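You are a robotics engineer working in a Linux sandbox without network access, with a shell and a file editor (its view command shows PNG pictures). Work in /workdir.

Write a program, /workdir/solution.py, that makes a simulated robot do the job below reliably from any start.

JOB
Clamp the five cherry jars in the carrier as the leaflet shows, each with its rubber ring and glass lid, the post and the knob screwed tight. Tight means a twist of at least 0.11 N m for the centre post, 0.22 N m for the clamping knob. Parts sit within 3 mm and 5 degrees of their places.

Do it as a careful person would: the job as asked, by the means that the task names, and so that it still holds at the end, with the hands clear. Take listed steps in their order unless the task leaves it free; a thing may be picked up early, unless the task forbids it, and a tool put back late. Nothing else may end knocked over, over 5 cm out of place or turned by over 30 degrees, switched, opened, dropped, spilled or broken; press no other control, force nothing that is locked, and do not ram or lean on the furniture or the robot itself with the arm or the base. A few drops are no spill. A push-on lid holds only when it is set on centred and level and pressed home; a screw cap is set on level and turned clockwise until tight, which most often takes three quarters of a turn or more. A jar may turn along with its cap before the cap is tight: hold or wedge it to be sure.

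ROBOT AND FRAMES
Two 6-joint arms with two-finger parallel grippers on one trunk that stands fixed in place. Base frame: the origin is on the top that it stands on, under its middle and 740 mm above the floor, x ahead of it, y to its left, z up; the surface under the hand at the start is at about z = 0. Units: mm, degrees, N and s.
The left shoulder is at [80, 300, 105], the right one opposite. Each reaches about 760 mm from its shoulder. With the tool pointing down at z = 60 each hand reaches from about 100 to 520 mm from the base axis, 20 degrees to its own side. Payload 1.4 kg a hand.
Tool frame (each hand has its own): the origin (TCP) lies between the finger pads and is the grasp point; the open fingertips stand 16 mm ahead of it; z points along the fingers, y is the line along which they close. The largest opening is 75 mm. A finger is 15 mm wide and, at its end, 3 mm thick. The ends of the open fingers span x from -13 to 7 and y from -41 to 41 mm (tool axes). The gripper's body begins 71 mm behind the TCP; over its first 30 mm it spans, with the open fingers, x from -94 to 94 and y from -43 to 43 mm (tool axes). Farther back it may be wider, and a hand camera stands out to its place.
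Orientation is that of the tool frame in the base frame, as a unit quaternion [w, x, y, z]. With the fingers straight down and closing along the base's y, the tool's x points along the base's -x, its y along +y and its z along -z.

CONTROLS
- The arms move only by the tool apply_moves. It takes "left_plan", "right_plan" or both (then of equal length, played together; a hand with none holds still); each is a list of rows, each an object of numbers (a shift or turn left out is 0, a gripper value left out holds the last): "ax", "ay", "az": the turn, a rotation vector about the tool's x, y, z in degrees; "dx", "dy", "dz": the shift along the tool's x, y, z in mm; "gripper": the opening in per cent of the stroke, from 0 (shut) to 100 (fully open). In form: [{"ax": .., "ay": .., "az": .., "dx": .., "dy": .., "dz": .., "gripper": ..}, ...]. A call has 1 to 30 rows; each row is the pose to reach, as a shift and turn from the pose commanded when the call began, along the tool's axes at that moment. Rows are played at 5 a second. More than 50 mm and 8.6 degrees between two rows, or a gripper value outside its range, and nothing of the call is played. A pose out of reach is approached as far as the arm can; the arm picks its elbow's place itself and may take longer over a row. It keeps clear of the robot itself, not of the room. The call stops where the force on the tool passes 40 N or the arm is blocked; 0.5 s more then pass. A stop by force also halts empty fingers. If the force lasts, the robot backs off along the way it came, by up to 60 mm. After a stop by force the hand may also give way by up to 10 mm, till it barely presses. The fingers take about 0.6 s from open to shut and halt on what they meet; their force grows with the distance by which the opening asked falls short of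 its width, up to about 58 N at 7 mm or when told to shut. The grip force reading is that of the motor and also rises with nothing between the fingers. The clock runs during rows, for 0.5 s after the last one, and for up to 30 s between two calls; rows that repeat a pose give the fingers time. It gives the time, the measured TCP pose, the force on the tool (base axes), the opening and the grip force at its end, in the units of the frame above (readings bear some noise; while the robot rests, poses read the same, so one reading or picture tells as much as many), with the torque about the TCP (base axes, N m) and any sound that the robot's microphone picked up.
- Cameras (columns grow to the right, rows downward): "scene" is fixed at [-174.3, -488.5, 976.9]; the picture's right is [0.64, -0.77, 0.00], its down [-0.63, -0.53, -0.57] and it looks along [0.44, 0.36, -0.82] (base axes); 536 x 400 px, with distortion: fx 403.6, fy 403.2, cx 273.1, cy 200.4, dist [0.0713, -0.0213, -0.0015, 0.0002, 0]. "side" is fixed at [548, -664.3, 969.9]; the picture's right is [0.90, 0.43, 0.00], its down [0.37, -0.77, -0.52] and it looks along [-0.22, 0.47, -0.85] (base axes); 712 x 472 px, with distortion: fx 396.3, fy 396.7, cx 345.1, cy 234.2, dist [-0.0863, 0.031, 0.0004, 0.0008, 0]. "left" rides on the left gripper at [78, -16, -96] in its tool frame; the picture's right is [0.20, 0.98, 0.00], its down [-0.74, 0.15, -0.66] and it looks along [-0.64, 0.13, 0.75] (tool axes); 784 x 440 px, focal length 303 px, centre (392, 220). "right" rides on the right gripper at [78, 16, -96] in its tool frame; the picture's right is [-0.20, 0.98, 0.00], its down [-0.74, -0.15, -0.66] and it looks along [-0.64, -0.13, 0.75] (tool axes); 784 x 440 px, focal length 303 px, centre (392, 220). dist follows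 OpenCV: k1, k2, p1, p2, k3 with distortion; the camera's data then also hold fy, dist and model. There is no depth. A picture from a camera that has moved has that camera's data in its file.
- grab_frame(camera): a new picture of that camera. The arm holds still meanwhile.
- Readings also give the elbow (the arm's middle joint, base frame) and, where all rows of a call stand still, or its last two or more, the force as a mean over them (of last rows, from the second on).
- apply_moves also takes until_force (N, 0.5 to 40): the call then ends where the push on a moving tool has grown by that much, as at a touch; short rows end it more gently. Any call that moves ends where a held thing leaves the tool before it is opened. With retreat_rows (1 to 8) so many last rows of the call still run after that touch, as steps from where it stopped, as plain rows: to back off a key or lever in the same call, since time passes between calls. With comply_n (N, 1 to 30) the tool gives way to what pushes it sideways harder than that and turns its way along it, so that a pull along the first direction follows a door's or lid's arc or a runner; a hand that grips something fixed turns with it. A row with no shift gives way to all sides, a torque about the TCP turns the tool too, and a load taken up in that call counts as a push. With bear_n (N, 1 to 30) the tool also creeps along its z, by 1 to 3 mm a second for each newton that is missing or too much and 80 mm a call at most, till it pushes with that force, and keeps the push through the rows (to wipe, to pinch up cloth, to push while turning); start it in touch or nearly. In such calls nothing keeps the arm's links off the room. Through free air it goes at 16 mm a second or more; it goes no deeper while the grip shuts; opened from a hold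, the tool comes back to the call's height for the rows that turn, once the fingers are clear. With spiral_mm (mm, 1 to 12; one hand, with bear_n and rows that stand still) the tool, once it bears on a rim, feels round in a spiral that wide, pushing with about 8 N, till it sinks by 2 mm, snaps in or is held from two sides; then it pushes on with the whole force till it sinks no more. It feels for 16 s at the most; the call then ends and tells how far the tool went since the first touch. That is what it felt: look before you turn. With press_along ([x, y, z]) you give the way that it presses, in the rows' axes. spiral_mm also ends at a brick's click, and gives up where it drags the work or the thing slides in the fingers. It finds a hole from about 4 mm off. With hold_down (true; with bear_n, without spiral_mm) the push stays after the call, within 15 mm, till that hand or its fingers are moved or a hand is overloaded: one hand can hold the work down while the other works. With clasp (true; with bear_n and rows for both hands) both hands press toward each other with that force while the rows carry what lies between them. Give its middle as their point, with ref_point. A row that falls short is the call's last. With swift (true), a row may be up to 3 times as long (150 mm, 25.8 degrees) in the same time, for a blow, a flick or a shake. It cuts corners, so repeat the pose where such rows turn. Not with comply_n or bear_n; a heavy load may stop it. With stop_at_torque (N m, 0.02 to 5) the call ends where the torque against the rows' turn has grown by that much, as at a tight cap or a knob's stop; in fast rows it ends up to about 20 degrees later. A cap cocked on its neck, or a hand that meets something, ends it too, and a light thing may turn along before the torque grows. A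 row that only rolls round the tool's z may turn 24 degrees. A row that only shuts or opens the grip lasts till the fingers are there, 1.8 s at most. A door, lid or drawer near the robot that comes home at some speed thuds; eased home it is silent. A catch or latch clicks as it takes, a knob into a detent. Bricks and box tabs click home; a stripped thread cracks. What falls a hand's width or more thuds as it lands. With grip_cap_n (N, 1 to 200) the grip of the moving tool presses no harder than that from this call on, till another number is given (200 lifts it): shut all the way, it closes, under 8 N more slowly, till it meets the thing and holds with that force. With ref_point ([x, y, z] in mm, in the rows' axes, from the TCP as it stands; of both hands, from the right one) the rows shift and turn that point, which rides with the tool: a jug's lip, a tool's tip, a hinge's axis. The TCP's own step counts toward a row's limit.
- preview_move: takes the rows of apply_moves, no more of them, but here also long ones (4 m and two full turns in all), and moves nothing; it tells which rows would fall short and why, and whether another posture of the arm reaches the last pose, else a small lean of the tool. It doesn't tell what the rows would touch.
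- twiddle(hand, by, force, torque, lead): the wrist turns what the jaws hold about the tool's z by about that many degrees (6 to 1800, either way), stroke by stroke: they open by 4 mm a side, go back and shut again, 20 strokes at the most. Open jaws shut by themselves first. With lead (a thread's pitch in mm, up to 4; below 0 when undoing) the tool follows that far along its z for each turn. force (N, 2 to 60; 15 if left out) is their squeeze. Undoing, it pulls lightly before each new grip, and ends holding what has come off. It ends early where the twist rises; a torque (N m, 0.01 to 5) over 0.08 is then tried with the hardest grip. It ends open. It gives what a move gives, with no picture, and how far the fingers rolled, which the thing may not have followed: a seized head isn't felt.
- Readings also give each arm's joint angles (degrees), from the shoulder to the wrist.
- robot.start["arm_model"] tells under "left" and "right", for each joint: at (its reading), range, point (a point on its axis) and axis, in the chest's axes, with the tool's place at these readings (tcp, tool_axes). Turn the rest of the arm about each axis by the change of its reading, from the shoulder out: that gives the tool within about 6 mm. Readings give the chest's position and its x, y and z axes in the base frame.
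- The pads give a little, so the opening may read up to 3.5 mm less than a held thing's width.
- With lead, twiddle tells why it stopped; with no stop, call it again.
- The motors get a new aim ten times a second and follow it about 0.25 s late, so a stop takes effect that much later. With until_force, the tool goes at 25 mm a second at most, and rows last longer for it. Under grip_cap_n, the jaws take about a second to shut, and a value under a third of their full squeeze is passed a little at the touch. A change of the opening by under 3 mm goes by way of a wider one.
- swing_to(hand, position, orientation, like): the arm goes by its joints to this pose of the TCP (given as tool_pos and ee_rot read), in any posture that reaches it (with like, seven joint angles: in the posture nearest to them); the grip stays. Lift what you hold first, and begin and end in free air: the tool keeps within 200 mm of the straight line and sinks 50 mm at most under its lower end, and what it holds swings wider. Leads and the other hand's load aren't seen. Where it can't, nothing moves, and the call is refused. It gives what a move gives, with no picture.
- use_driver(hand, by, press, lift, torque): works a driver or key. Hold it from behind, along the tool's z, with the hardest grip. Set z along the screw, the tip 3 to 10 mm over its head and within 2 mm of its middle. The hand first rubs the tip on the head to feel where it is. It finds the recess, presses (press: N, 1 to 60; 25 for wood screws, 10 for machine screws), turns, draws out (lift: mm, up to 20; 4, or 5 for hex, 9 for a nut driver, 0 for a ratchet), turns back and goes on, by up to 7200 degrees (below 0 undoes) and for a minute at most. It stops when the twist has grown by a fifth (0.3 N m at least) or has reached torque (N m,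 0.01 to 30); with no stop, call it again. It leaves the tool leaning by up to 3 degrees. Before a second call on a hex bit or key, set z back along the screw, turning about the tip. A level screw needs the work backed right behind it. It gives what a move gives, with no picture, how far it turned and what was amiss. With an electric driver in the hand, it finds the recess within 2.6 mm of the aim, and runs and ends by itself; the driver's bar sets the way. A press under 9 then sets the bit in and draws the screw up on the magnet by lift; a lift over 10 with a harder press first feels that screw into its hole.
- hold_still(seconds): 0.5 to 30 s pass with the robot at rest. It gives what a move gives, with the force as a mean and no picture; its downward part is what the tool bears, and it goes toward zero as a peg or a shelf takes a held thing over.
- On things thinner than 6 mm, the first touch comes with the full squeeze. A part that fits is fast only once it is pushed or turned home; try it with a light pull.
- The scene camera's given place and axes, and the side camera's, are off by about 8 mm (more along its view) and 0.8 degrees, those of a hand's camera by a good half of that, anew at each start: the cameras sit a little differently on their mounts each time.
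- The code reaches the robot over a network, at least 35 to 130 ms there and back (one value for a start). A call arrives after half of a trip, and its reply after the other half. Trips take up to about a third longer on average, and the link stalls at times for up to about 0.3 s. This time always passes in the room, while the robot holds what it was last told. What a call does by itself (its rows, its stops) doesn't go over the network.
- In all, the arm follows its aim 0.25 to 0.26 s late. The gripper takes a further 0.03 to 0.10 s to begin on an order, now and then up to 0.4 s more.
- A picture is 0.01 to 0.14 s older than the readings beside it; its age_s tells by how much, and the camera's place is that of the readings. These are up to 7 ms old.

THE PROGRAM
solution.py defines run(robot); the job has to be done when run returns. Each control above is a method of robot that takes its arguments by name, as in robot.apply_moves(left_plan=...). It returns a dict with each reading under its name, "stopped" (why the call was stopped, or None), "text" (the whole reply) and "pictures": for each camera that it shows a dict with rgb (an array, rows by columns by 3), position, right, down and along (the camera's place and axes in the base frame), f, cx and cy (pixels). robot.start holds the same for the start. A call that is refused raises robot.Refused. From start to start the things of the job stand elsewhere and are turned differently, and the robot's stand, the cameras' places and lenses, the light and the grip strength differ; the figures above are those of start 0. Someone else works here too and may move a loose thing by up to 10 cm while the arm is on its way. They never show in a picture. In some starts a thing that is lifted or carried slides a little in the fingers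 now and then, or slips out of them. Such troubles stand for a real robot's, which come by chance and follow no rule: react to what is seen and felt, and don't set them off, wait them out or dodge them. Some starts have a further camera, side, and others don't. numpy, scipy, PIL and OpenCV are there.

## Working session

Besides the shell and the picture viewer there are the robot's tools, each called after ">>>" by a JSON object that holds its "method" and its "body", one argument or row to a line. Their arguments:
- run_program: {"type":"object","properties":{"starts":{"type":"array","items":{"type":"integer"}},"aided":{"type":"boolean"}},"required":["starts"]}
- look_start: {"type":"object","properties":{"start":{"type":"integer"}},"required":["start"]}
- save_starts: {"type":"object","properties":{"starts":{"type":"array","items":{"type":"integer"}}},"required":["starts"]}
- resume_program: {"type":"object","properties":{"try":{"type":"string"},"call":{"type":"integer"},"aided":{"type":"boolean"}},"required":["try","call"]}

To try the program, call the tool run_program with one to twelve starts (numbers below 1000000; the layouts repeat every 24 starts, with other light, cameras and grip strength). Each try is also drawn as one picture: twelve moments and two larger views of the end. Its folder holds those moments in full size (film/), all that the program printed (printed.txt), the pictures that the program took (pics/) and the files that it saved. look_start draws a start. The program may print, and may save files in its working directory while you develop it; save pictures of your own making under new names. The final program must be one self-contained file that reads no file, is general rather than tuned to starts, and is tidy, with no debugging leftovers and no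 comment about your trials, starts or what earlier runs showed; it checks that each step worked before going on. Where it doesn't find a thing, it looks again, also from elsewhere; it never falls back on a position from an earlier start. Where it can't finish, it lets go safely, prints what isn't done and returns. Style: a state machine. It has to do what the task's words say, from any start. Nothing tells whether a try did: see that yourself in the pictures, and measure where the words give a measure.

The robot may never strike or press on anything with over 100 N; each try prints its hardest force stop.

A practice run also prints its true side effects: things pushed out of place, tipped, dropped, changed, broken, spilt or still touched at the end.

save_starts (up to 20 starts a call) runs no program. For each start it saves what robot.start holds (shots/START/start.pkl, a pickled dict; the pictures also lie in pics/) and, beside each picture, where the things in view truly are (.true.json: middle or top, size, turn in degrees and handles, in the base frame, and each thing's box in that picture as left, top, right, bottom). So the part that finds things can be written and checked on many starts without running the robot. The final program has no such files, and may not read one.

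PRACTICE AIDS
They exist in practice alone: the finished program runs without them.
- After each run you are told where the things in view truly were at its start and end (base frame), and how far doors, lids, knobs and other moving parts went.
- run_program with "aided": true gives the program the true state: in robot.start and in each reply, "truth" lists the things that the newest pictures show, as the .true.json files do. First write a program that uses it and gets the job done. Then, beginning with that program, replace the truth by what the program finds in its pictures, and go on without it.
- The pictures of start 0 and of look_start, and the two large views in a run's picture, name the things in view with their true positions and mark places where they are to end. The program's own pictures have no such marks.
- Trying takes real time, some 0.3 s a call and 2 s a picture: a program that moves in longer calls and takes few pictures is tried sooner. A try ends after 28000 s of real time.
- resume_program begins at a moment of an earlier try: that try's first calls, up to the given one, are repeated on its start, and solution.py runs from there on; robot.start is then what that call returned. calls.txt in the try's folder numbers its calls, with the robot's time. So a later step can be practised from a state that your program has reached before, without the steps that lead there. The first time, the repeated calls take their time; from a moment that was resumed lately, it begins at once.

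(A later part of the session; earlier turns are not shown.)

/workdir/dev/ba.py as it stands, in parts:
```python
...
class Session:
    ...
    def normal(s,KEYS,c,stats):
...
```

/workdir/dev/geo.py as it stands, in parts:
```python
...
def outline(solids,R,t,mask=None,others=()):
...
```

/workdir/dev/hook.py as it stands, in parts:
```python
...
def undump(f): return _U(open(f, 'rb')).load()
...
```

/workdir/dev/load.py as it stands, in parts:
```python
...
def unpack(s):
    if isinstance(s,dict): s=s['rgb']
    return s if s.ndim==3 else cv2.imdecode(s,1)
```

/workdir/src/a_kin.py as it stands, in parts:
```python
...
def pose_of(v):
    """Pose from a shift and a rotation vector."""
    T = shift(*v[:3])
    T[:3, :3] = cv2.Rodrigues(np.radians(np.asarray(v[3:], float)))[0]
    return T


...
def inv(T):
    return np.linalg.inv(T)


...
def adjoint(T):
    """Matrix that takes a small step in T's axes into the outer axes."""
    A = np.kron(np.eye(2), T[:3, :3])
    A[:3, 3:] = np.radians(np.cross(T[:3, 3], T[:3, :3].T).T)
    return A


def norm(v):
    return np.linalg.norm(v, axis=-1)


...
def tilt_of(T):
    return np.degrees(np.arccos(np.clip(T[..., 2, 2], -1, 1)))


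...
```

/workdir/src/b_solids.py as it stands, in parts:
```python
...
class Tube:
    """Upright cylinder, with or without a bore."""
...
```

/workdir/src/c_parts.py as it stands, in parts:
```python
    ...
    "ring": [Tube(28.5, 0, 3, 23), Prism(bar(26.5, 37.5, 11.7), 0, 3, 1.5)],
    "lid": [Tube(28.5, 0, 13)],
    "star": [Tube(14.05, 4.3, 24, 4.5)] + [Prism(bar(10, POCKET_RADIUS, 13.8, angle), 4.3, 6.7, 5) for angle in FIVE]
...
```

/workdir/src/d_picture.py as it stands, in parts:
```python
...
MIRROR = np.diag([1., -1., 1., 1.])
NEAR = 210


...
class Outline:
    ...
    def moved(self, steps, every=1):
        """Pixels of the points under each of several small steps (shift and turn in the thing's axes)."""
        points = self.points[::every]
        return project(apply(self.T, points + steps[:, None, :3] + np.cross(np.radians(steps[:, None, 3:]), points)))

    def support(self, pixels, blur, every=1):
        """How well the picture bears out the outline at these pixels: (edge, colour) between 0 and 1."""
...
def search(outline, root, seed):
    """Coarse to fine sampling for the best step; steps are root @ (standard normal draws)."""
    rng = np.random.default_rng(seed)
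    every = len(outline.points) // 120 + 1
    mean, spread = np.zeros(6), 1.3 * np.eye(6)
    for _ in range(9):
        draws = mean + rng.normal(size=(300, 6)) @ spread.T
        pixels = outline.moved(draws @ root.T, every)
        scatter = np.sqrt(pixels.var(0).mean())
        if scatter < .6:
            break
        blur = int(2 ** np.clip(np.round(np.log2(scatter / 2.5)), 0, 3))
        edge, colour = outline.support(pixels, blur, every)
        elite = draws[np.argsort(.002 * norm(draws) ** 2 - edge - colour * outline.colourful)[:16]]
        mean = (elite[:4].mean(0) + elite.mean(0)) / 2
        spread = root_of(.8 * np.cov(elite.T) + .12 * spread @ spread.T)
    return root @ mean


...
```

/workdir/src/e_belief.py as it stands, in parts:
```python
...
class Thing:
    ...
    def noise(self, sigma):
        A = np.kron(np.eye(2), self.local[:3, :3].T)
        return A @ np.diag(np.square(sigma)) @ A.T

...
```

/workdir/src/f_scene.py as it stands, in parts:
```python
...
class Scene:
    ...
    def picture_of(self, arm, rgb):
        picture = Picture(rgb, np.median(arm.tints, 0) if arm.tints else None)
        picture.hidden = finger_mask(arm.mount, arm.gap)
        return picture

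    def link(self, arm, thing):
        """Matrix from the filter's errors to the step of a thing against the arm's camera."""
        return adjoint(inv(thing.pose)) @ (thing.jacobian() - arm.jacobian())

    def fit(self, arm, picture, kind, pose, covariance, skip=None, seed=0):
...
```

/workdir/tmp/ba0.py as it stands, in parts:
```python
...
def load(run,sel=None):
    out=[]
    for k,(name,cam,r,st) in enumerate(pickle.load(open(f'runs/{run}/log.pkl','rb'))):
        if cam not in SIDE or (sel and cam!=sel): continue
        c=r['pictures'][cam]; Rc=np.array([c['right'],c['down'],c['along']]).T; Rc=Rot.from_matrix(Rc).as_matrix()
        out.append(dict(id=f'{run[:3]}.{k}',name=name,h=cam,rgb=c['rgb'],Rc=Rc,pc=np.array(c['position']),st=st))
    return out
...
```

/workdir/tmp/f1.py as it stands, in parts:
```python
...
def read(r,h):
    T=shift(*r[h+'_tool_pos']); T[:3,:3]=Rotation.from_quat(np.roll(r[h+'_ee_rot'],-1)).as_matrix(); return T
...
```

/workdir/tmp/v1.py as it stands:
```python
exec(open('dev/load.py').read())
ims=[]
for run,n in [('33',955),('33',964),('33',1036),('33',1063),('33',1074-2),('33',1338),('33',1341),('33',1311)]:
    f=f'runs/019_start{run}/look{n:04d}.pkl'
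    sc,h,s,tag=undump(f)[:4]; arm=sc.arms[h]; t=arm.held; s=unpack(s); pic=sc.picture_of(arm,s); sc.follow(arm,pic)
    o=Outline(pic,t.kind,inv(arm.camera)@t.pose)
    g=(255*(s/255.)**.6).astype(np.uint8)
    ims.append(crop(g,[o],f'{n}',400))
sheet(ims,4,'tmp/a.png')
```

View /workdir/tmp/a.png

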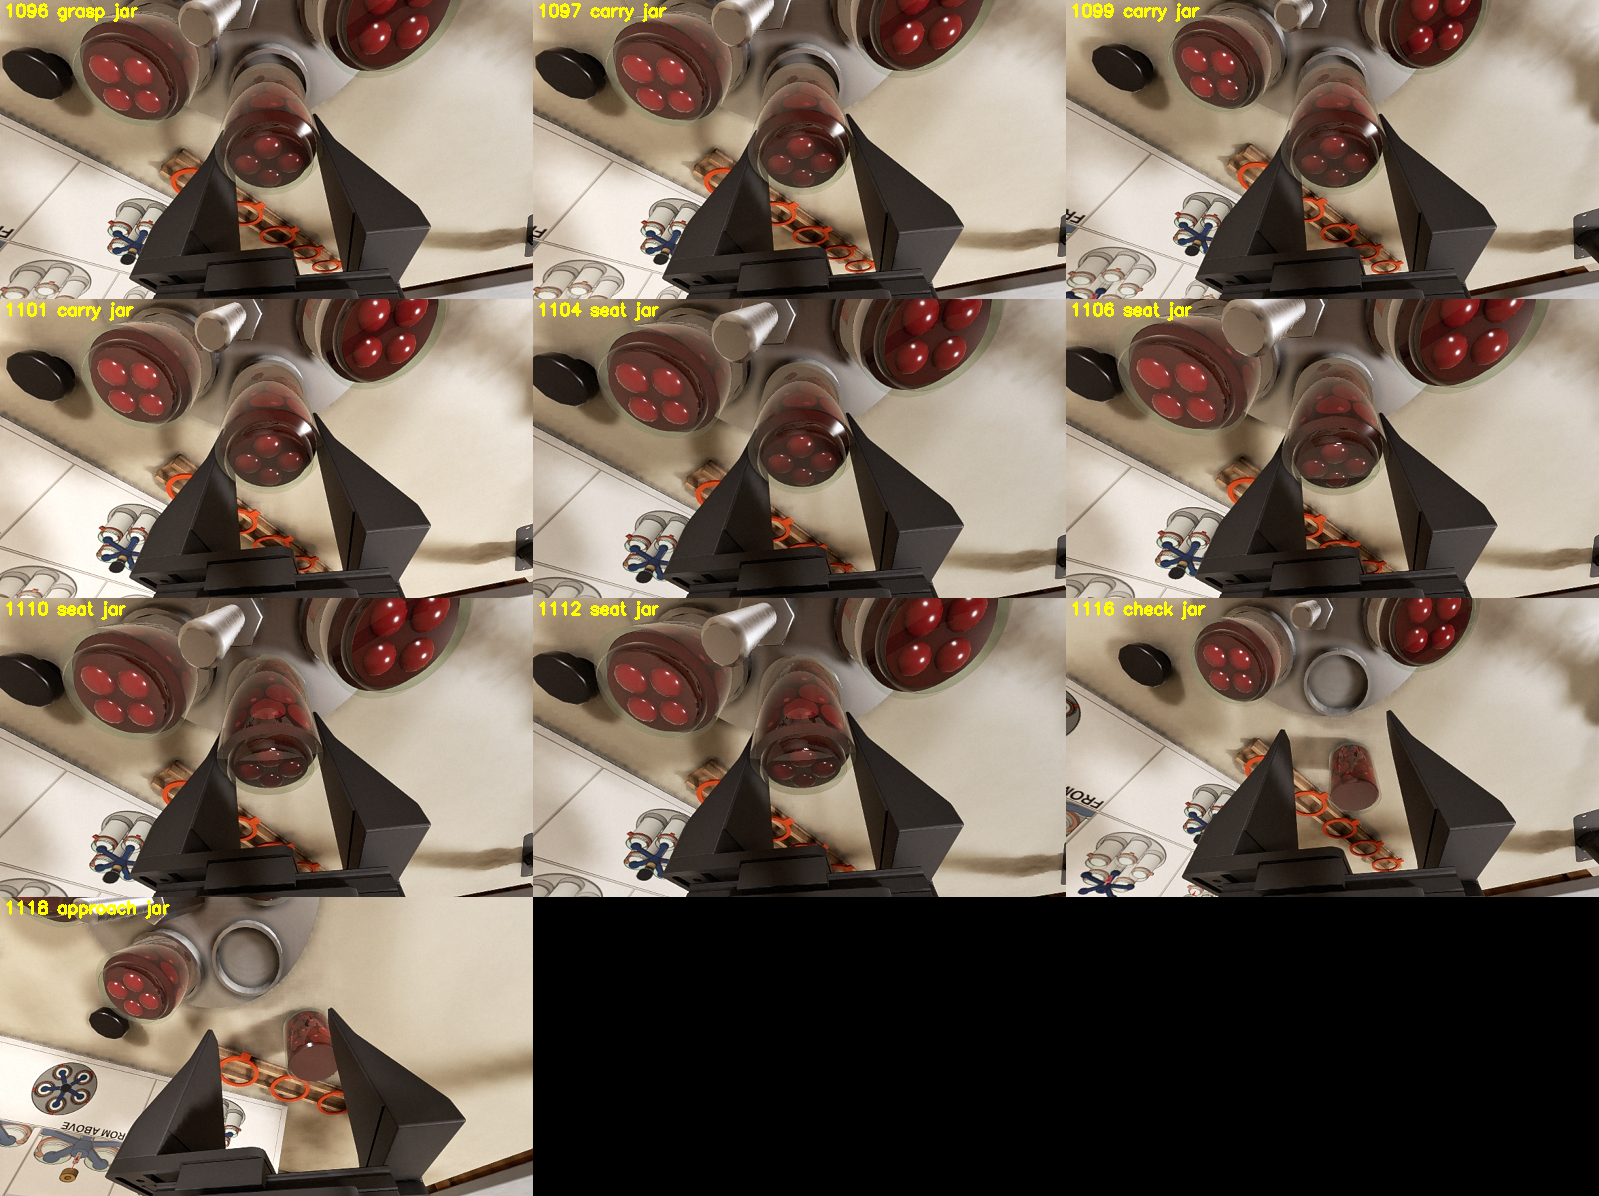

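```bash
cd /workdir && sed -i "s/('33',1074-2)/('33',1069)/" tmp/v1.py && timeout 100 python tmp/v1.py && echo ok
```

```text
ok
```

View /workdir/tmp/a.png

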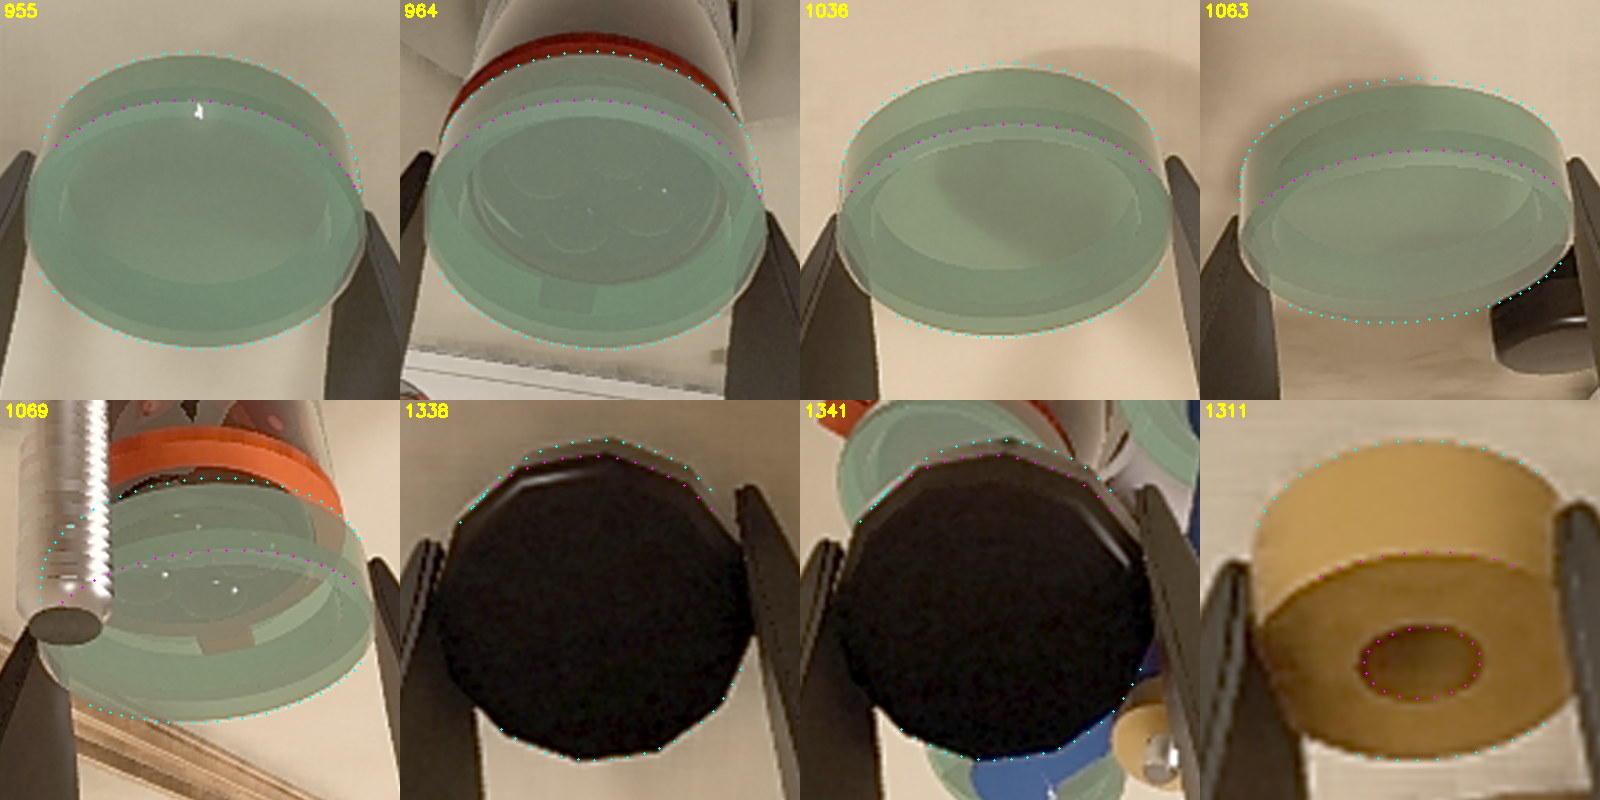

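```bash
cd /workdir && python - <<'EOF'
p='src/d_picture.py'; s=open(p).read()
s=s.replace('''    """Coarse to fine sampling for the best step; steps are root @ (standard normal draws)."""
    rng = np.random.default_rng(seed)
    every = len(outline.points) // 120 + 1
    mean, spread = np.zeros(6), 1.3 * np.eye(6)
''','''    """Coarse to fine sampling for the best step; steps are root @ (standard normal draws).

    Seed 0 starts widely; any other starts narrowly, from one of the best of many draws.
    """
    rng = np.random.default_rng(seed)
    every = len(outline.points) // 120 + 1
    mean, spread = np.zeros(6), 1.3 * np.eye(6)
    if seed:
        draws = rng.normal(size=(FIRST, 6)) @ spread
        mean, spread = draws[outline.support(outline.moved(draws @ root.T, every), BLUR, every)[0].argmax()], SPREAD * spread
''')
s=s.replace("NEAR = 210","NEAR = 210\nFIRST, BLUR, SPREAD = 600, 2, .15")
open(p,'w').write(s)
p='src/c_parts.py'; s=open(p).read()
s=s.replace('"lid": [Tube(28.5, 0, 13)]','"lid": [Tube(28.4, .7, 13)]')
open(p,'w').write(s)
EOF
cat > tmp/h2.py <<'EOF'
exec(open('dev/load.py').read())
from collections import defaultdict
FIRST,BLUR,SPREAD,K=eval(sys.argv[1])
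rng=np.random.default_rng(1)
R=defaultdict(list)
sets=[('019_start33',166,181),('019_start33',724,820),('019_start24',162,196),('019_start27',150,234),('019_start37',190,305),('019_start33',56,70),('019_start33',950,1073),('019_start33',1305,1350)]
t0=time.time(); cnt=0
for run,lo,hi in sets:
  for f in sorted(glob.glob(f'runs/{run}/look*.pkl'))[::2]:
    n=int(f[-8:-4])
    if not lo<=n<=hi or run[-2:]=='37' and 204<n<270: continue
    sc,h,s,tag=undump(f)[:4]; arm=sc.arms[h]; t=arm.held
    if t is None: continue
    pic=sc.picture_of(arm,unpack(s))
    cov=sc.belief.spread(sc.link(arm,t))
    a=sc.fit(arm,pic,t.kind,t.pose,cov+t.noise([.5,.2,.5,.3,.5,.3]),t)
    good=t.local@pose_of(a.step)
    for k in range(2):
        p=rng.normal(size=6)*[1.5,0,2,0,4,0]+[0,0,-2,0,0,0]
        L=pose_of(p)@good; old=t.local; t.local=L
        A=adjoint(inv(L)); W=A@np.diag(np.square([2,.4,3.5,1,6,1]))@A.T
        nar=sc.fit(arm,pic,t.kind,t.pose,cov,t)
        fits=[sc.fit(arm,pic,t.kind,t.pose,cov+W,t,seed) for seed in range(K)]; cnt+=K
        def err(b):
            if not b.in_view: return 99
            d=inv(good)@L@pose_of(b.step); return max(norm(d[:2,3]),abs(d[2,3])/2,tilt_of(d)/2.5)
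        best=max(fits,key=lambda f:f.edge+f.agreement-.01*f.surprise**2)
        R[t.kind].append([err(fits[0]),err(best),err(nar),a.edge+a.agreement,best.edge+best.agreement,nar.edge+nar.agreement])
        t.local=old
print(sys.argv[1],f'{(time.time()-t0)/cnt*1000:.0f} ms')
for k,v in R.items():
    v=np.array(v); ok=v[:,1]<1; nb=v[:,2]>1
    print(' ',k,len(v),'first',(v[:,0]<1).mean().round(2),'best',ok.mean().round(2),np.percentile(v[:,1],[50,90,100]),'true',np.percentile(v[:,3],[0,50]),'best-true',np.percentile(v[:,4]-v[:,3],[0,50,100]),'gain',np.percentile((v[:,4]-v[:,5])[nb&ok],[0,10,50]) if (nb&ok).any() else '')
EOF
(timeout 560 python tmp/h2.py 600,2,.15,5 > tmp/o0.txt & timeout 560 python tmp/h2.py 1500,1,.08,5 > tmp/o1.txt; wait); cat tmp/o0.txt tmp/o1.txt
```

```text
600,2,.15,5 28 ms
  jar 66 first 0.58 best 0.74 [ 0.1   5.05 17.6 ] true [0.98 1.28] best-true [-0.31 -0.    0.37] gain [0.28 0.36 0.65]
  post 6 first 0.5 best 0.5 [1.51 3.57 3.97] true [1.5  1.53] best-true [-0.09  0.    0.02] gain [0.65 0.66 0.7 ]
  lid 28 first 0.89 best 0.86 [0.43 1.31 3.15] true [1.31 1.6 ] best-true [-0.13  0.02  0.15] gain [0.04 0.57 0.77]
  washer 6 first 0.83 best 0.83 [0.56 1.01 1.22] true [1.44 1.62] best-true [0.02 0.03 0.19] gain [0.16 0.38 1.28]
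  knob 6 first 1.0 best 0.5 [2.37 4.47 4.68] true [1.51 1.55] best-true [0.01 0.04 0.16] gain [0.25 0.29 0.46]
1500,1,.08,5 31 ms
  jar 66 first 0.58 best 0.85 [ 0.09  1.84 17.01] true [0.98 1.28] best-true [-0.24  0.    0.37] gain [0.28 0.37 0.64]
  post 6 first 0.5 best 0.83 [0.54 1.99 3.19] true [1.5  1.53] best-true [0.   0.02 0.03] gain [0.06 0.12 0.65]
  lid 28 first 0.89 best 0.93 [0.35 0.7  1.56] true [1.31 1.6 ] best-true [-0.02  0.01  0.05] gain [0.04 0.57 0.78]
  washer 6 first 0.83 best 0.83 [0.75 1.03 1.19] true [1.44 1.62] best-true [-0.    0.04  0.19] gain [0.16 0.37 1.21]
  knob 6 first 1.0 best 0.5 [2.51 4.71 4.84] true [1.51 1.55] best-true [0.01 0.05 0.17] gain [0.25 0.29 0.46]
```

```bash
cd /workdir && for s in 24 27 33 37; do ls -l --time-style=full-iso runs/019_start$s | awk '{print $7,$9}' | sort | sed -n '2p;$p' | cut -c1-8,19- | tr '\n' ' '; ls runs/019_start$s/look* | wc -l; done; ls -l --time-style=full-iso runs/019_start33/ck0044* runs/019_start33/ck1327* solution.py | awk '{print $7,$9}'; tail -2 runs/019_start33/trace.txt | cut -c1-150; du -sh runs; df -h . | tail -1
```

```text
00:00:00 calls.txt 20:42:27 film 109
00:00:00 calls.txt 20:46:57 film 148
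00:00:00 calls.txt 22:50:00 film 764
00:00:00 calls.txt 21:08:29 film 490
20:28:26.429828712 runs/019_start33/ck0044_approach.pkl
20:28:26.043849116 runs/019_start33/ck0044_choose.pkl
21:12:45.744696831 runs/019_start33/ck1327_approach.pkl
21:12:45.163523215 runs/019_start33/ck1327_choose.pkl
20:24:19.919697594 solution.py
2407 FINISH knob  t=3301 cpu=350
  2408 18r rel[0.3 0.7 0.0] tilt 0.0 yaw 0 F[-0 -0 -2] Tz -0.01 gap 45.2/0  
3.4G	runs
/dev/vda        252G  5.1G   77G   7% /
```

```bash
cd /workdir && ls && wc -l src/* dev/*.py && cat src/j_job.py
```

```text
dev
pics
runs
shots
solution.py
src
start0
tmp
   167 src/a_kin.py
    94 src/b_solids.py
    42 src/c_parts.py
   283 src/d_picture.py
   166 src/e_belief.py
   304 src/f_scene.py
   175 src/g_room.py
   111 src/h_body.py
   224 src/i_grasp.py
   382 src/j_job.py
   122 dev/ba.py
    39 dev/base0.py
    56 dev/bot0.py
     6 dev/build.py
    34 dev/dims.py
    71 dev/e1.py
    80 dev/geo.py
    99 dev/hook.py
    48 dev/kin.py
    27 dev/load.py
    19 dev/show.py
    14 dev/slides.py
     6 dev/tr.py
    36 dev/vis0.py
    20 dev/viz.py
    44 dev/x.py
    29 dev/x1.py
    37 dev/x2.py
  2735 total


# ---------------------------------------------------------------- the job

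# The leaflet's steps, with the height of each part on its holder.
STEPS = {"post": 8., "jar": 8., "ring": 66.5, "lid": 69.5, "star": 87.5, "washer": 111.5, "knob": 121.5}
TORQUES = {"post": .18, "knob": .33}
SURVEY = np.array([(25, -12, 78, 70, 0, 0), (22, 0, 95, 80, -45, 90), (0, 15, 75, 82, -45, 90), (-6, -16, 104, 83, 10, 85),
                   (-30, 8, 85, 82, -45, 90), (-58, -3, 95, 83, -42, 90), (-88, 12, 72, 82, -40, 105),
                   (-45, -18, 104, 83, -10, -85), (-6, 15, 78, 81, 44, -105)], float)
LOOKOUTS = [(x, y) for y in (0, 200, -200, 400, -400) for x in (220, 400)] + [(120, 140), (120, -140)]
PATIENCE, PECKS, STROKES = 90, 10, 90


def places_for(scene, kind):
    """The places of a kind that are still empty."""
    carrier, raised = scene.one("carrier"), shift(z=STEPS[kind])
    if kind == "jar":
        places = [Place(carrier, raised @ turn(Z, angle) @ shift(POCKET_RADIUS)) for angle in FIVE]
    else:
        places = [Place(holder, raised) for holder in (scene.all("jar") if kind in ("ring", "lid") else [carrier])]
    return [place for place in places
            if not any(thing.placed and norm(thing.at - place.pose[:3, 3]) < 20 for thing in scene.all(kind))]


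def offset_of(thing, place):
    """How far a thing is from its place: sideways, above, in tilt and in the turn that counts."""
    local = inv(place.pose) @ thing.pose
    period = 360 / len(turns_of(thing.kind))
    return np.array([norm(local[:2, 3]), local[2, 3], tilt_of(local), abs(wrap(yaw_of(local), period)) * (period > YAW_STEP)])


class State(Enum):
    SURVEY = "survey"
    CHOOSE = "choose"
    SEARCH = "search"
    APPROACH = "approach"
    GRASP = "grasp"
    CARRY = "carry"
    SEAT = "seat"
    HOOK = "hook"
    RELEASE = "release"
    CHECK = "check"
    STRADDLE = "straddle"
    TIGHTEN = "tighten"
    RECOVER = "recover"
    FINISH = "finish"


class Job:
    """The state machine: each state's method does its step and returns the next state."""

    def __init__(self, robot):
        self.scene = Scene()
        self.body = Body(robot, self.scene)
        self.arm = self.thing = self.grasp_pose = self.place = self.stroke = None
        self.turn, self.patience, self.mishaps, self.searches, self.tight = 0., PATIENCE, 0, 0, set()

    def run(self, state=State.SURVEY):
        while state:
            self.patience -= 1
            try:
                state = self.step(state)
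            except Trouble as trouble:
                print(f"Trouble in the step '{state.value}': {trouble}")
                state = State.RECOVER if self.patience > -30 else None
        for kind in STEPS:
            if not self.scene.one("carrier") or places_for(self.scene, kind) or kind in TORQUES.keys() - self.tight:
                print(f"Not done: {kind}")

    def step(self, state):
        return getattr(self, state.value)()

    # ------------------------------------------------------------ shared moves

    def use(self, arm):
        """Make an arm the working one; the other is parked."""
        if self.arm not in (arm, None):
            self.body.travel(self.arm, PARKED[self.arm.hand])
        self.arm = arm

    def look(self, *wanted):
        """Take a picture with the working arm; wanted things are also sought a little off their places."""
        arm, scene = self.arm, self.scene
        picture = scene.picture_of(arm, self.body.shoot(arm))
        scene.follow(arm, picture)
        for thing in wanted:
            if not thing.seen:
                doubt = [4, .5, 4, 2, 8, 2] if thing is arm.held else np.add(flat(7, 10), [0, 0, 2, 3, 3, 0]) * (not thing.placed)
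                if scene.measure(arm, picture, thing, doubt).absent:
                    thing.credit = min(thing.credit, 0)
        scene.refind(arm, picture)

    def holds(self):
        """Whether the gap between the fingers is that of the part."""
        width = GRIPS[self.thing.kind].width
        return max(width - 5, 2) < self.arm.gap < width + 3

    def watch(self):
        """Look at the held part and its surroundings."""
        self.look(self.thing)
        if not self.holds():
            raise Trouble(f"the {self.thing.kind} is not in the hand")

    def taking(self, height=0.):
        """Tool pose for the planned grasp, or so far above it."""
        return shift(z=height) @ resting(self.thing.pose) @ self.grasp_pose

    def placing(self, height=0.):
        """Tool pose that has the held thing in its place, or so far above it."""
        return shift(z=height) @ landing(self.thing.kind, self.place, turn(Z, self.turn) @ inv(self.thing.local))

    def highest(self, pose_at, low, high):
        """The posture at the greatest height within reach."""
        qs = self.arm.joints_for(pose_at(np.linspace(high, low, 6)))
        return qs[np.argmax(joint_room(qs) > min(3, joint_room(qs).max() - .01))]

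    def push(self, pose):
        """Go down to a pose that something may be in the way of; returns how far short the hand stayed."""
        self.body.glide(self.arm, pose, 4)
        return max(self.arm.pose[2, 3] - pose[2, 3], 0)

    @property
    def mouth(self):
        return GRIPS[self.thing.kind].mouth * (self.place.holder is not None)

    # ------------------------------------------------------------ states

    def survey(self):
        scene, body, shots = self.scene, self.body, []
        for hand, arm in scene.arms.items():
            body.sweep(arm, np.array([arm.q[0], -5, 72, 70, 0, 0]))
            body.sweep(arm, PARKED[hand])
        for hand, arm in scene.arms.items():
            for q in SURVEY:
                body.sweep(arm, MIRRORED[hand] * q)
                shots.append((arm, arm.q, body.shoot(arm)))
            body.sweep(arm, PARKED[hand])
        frontal = shots[::len(SURVEY)]
        scene.survey([shot for i, shot in enumerate(shots) if i % len(SURVEY)] + frontal)
        body.take(body.reply)
        return State.CHOOSE

    def choose(self):
        """Find the first step that is not done, and a way to do it."""
        scene = self.scene
        if self.patience < 0:
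            return State.FINISH
        if scene.one("stand") and not scene.one("post"):
            scene.add("post", shift(z=7), [.7, .7, .5, 1, 1, 17], scene.one("stand")).credit = 1
        self.thing = scene.one("carrier")
        if self.thing is None or scene.missed("carrier"):
            return State.SEARCH
        for kind in STEPS:
            places = places_for(scene, kind)
            if places:
                break
            if kind in TORQUES and kind not in self.tight:
                self.thing = scene.one(kind)
                return State.STRADDLE
        else:
            return State.FINISH
        things = [thing for thing in scene.all(kind) if not thing.placed and thing not in scene.missed(kind)]
        if not things:
            self.thing = next(iter(scene.missed(kind)), None)
            return State.SEARCH
        for thing in things:
            if any(thing.parent is place.holder for place in places):
                things, places = [thing], [min(places, key=lambda place: offset_of(thing, place)[0])]
                break
        plan = plan_for(scene, things, places)
        if plan is None:
            self.thing = things[0]
            return State.SEARCH
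        self.use(plan.arm)
        self.thing, self.grasp_pose, self.place = plan.thing, plan.grasp, plan.place
        return State.APPROACH

    def search(self):
        """Look from one more place: round where the thing was last, then all over the table."""
        spots = LOOKOUTS
        if self.thing:
            spots = [self.thing.at[:2] + polar(60 * bool(i), 120 * i) for i in range(4)] + spots
        arm, posture = lookout(self.scene, spots[self.searches % len(spots)], 137 * self.searches)
        self.searches += 1
        self.use(arm)
        self.body.travel(arm, posture)
        self.look(*[self.thing] * bool(self.thing))
        return State.CHOOSE

    def approach(self):
        thing, planned = self.thing, self.thing.pose
        over = GRIPS[thing.kind].over
        for short in (90, 0):
            self.body.travel(self.arm, self.highest(self.taking, over, over + 15), short, approach_gap(thing.kind))
            self.look(thing)
            change = difference(thing.pose, planned)
            if thing.credit < .5 or norm(change[:3]) > 12 or abs(change[5]) > 12:
                return State.CHOOSE
        return State.GRASP

    def grasp(self):
        body, arm, thing, grip = self.body, self.arm, self.thing, GRIPS[self.thing.kind]
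        planned = thing.at
        for height in (grip.over / 2.5, 0):
            body.glide(arm, self.taking(height), 8)
            self.look(thing)
            if thing.credit < .5 or norm(thing.at - planned) > 8:
                raise Trouble(f"the {thing.kind} is not where it was")
        body.settle(arm, self.taking(), 1.3)
        body.grip(arm, 0, grip.force)
        if not self.holds():
            raise Trouble(f"the fingers missed the {thing.kind}")
        local = inv(arm.pose) @ thing.pose
        local[1, 3] += .8 * (inv(self.grasp_pose)[1, 3] - local[1, 3])
        thing.put(local, [2.5, .8, .8, 2, 1.5, 6] if thing.kind == "ring" else [1, .4, .8, .7, 1.5, 5 * bool(PERIOD[thing.kind])], arm)
        arm.held, self.mishaps = thing, 0
        body.rise(arm, grip.lift)
        self.watch()
        return State.CARRY

    def carry(self):
        body, arm, thing, place = self.body, self.arm, self.thing, self.place
        hover, planned, turns = self.mouth + HOVER, place.pose, turns_of(thing.kind)
        table = place_merits(self.scene, arm, thing, place, turn(Z, turns) @ inv(thing.local))
        if not table.any():
            raise Trouble(f"the {thing.kind} cannot be put down as it is held")
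        self.turn = turns[table.argmax()]
        for short in (90, 0):
            body.travel(arm, self.highest(self.placing, hover, hover + 20), short)
            self.watch()
            if norm(place.pose[:3, 3] - planned[:3, 3]) > 12:
                return State.CARRY
        body.glide(arm, self.placing(hover), 6)
        self.watch()
        return State.HOOK if thing.kind == "ring" and self.mouth else State.SEAT

    def hook(self):
        """Lower a ring with its far side round the neck, and draw it back against the glass."""
        body, arm = self.body, self.arm
        outward = (fingertip(self.placing()) - self.place.pose[:3, 3]) / WALL * [1, 1, 0]
        body.glide(arm, shift(*-1.2 * outward) @ self.placing(4), 4)
        self.watch()
        body.glide(arm, shift(*-1.2 * outward) @ self.placing(.3), 3)
        body.glide(arm, shift(*1.3 * outward) @ self.placing(), 2)
        return State.RELEASE

    def seat(self):
        """Lower the part; where it lands on a rim or jams, lift it, aim anew and try again."""
        body, arm, thing, place, mouth = self.body, self.arm, self.thing, self.place, self.mouth
        screwed = thing.kind in TORQUES and mouth
        for peck in range(PECKS):
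            aside = shift(*polar(.7 * (peck > 2), 137 * peck))
            short = 0
            if mouth:
                body.glide(arm, aside @ self.placing(mouth + 2), 4)
                body.settle(arm, aside @ self.placing(mouth + 2), .9, 1)
                short = self.push(aside @ self.placing(mouth - 4))
                self.watch()
            if not mouth or offset_of(thing, place)[1] < mouth - 1.8:
                if not screwed:
                    short = self.push(self.placing(-1.5))
                    self.watch()
                if screwed or offset_of(thing, place)[1] < 3:
                    if short > 2 and not screwed:
                        body.glide(arm, shift(z=short - 1) @ arm.pose)
                    return State.RELEASE
            body.glide(arm, shift(z=short) @ self.placing(mouth + 4), 5)
        raise Trouble(f"the {thing.kind} does not go on")

    def release(self):
        body, arm, thing, place = self.body, self.arm, self.thing, self.place
        body.grip(arm, release_gap(thing.kind))
        pose = thing.pose if place.holder is None else inv(place.holder.pose) @ thing.pose
        if thing.kind == "ring":
            pose = place.local
        thing.put(pose, [1.5, 1.5, 2, 3, 3, 3 * bool(PERIOD[thing.kind])], place.holder)
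        arm.held = None
        body.rise(arm, GRIPS[thing.kind].over)
        return State.CHECK

    def check(self):
        """See that the part sits in its place; if it does not, it is still to be done."""
        thing, place = self.thing, self.place
        self.look(thing)
        if not thing.seen:
            self.body.rise(self.arm, 35)
            self.look(thing)
        if place.holder is None:
            thing.put(upright([*thing.at[:2], 0], yaw_of(thing.pose)), flat(2, 2 * bool(PERIOD[thing.kind])))
            return State.CHOOSE
        note('OFFSET', thing.seen, fmt(offset_of(thing, place)), truth_of(thing.kind if thing.kind != 'jar' else 'cherry'))
        above = offset_of(thing, place)[1] * (thing.kind in TORQUES)
        if (offset_of(thing, place) > [4, 3.5 + above, 8, 12]).any():
            return State.CHOOSE
        local = place.local @ upright([0, 0, above], yaw_of(inv(place.local) @ thing.local) * bool(PERIOD[thing.kind]))
        slack = .1 if thing.kind in TORQUES else .6
        thing.put(local, [slack, slack, .3 + bool(above), .2, .2, 2 * bool(PERIOD[thing.kind])], place.holder)
        thing.placed, self.patience, self.searches = True, PATIENCE, 0
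        return State.CHOOSE

    def turning(self, yaw, height=0.):
        """Tool pose at a yaw about the screwed part, or so far above it."""
        return shift(z=height) @ upright(self.thing.at) @ turn(Z, yaw) @ self.stroke.grasp

    def first_yaw(self):
        """Where the next stroke begins: on the post's flats, as far back as may be."""
        first = self.stroke.first
        return first - (first - yaw_of(self.thing.pose) - 30) % 60 * (self.thing.kind == "post")

    def straddle(self):
        body, thing = self.body, self.thing
        self.stroke = stroke_for(self.scene, thing)
        if self.stroke.merit <= 0:
            raise Trouble(f"no hand can turn the {thing.kind}")
        self.use(self.stroke.arm)
        over, yaw = GRIPS[thing.kind].over, self.first_yaw()
        body.travel(self.arm, self.highest(lambda height: self.turning(yaw, height), .6 * over, over + 10), 0, approach_gap(thing.kind))
        self.look(thing)
        body.glide(self.arm, self.turning(yaw, 5), 8)
        self.look(thing)
        return State.TIGHTEN

    def swing(self, start, end, press, step):
        """Rows that take the hand round the screwed part."""
        return paced(self.arm.hand, self.arm.joints_for(self.turning(np.linspace(start, end, 25), -press)), step)

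    def tighten(self):
        """Stroke by stroke, till the twist has risen twice in a row with the part down on its seat."""
        body, arm, thing, kind = self.body, self.arm, self.thing, self.thing.kind
        stops, yaw = 0, self.first_yaw()
        for _ in range(STROKES):
            body.glide(arm, self.turning(yaw))
            body.settle(arm, self.turning(yaw), 2, 1)
            body.grip(arm, 0, 25)
            if abs(arm.gap - GRIPS[kind].width) > 4:
                raise Trouble(f"the fingers missed the {kind}")
            before = arm.pose
            rows = self.swing(yaw, self.stroke.last, 1.5, 12 if stops else 44)
            stopped = body.attempt(arm, rows, stop_at_torque=TORQUES[kind])
            turned = difference(arm.pose, before)[5]
            thing.local = thing.local @ turn(Z, turned)
            thing.loosen([0, 0, .4, 0, 0, 5 * bool(PERIOD[kind])])
            thing.parent.loosen(flat(1, .7))
            body.grip(arm, release_gap(kind))
            self.look(thing)
            stops = stops + 1 if stopped and "torque" in stopped else 0
            if stops > 1:
                self.tight.add(kind)
                self.patience = PATIENCE
                body.rise(arm, GRIPS[kind].over)
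                return State.CHOOSE
            reached, yaw = yaw + turned, self.first_yaw()
            body.play(arm, self.swing(reached, yaw, 0, 46))
        raise Trouble(f"the {kind} does not get tight")

    def recover(self):
        """Get clear; go on with the part if it is still in the hand, else let go and see how things stand."""
        body, arm, thing = self.body, self.arm, self.thing
        if arm is None:
            return State.FINISH
        self.mishaps += 1
        if arm.held and self.holds():
            body.rise(arm, self.mouth + 12 if offset_of(thing, self.place)[0] < 20 else 12)
            self.look(thing)
            if self.mishaps > 2 or self.patience < 0:
                self.place = halfway_stop(self.scene, arm, thing) or self.place
            return State.CARRY
        body.grip(arm, arm.gap + 10)
        if arm.held:
            arm.held, thing.credit = None, 0
            thing.put(upright([*thing.at[:2], 0], yaw_of(thing.pose)), unplaced(thing.kind))
        body.rise(arm, 45)
        self.look()
        return State.CHOOSE

    def finish(self):
        self.use(None)


def run(robot):
    Job(robot).run()
```

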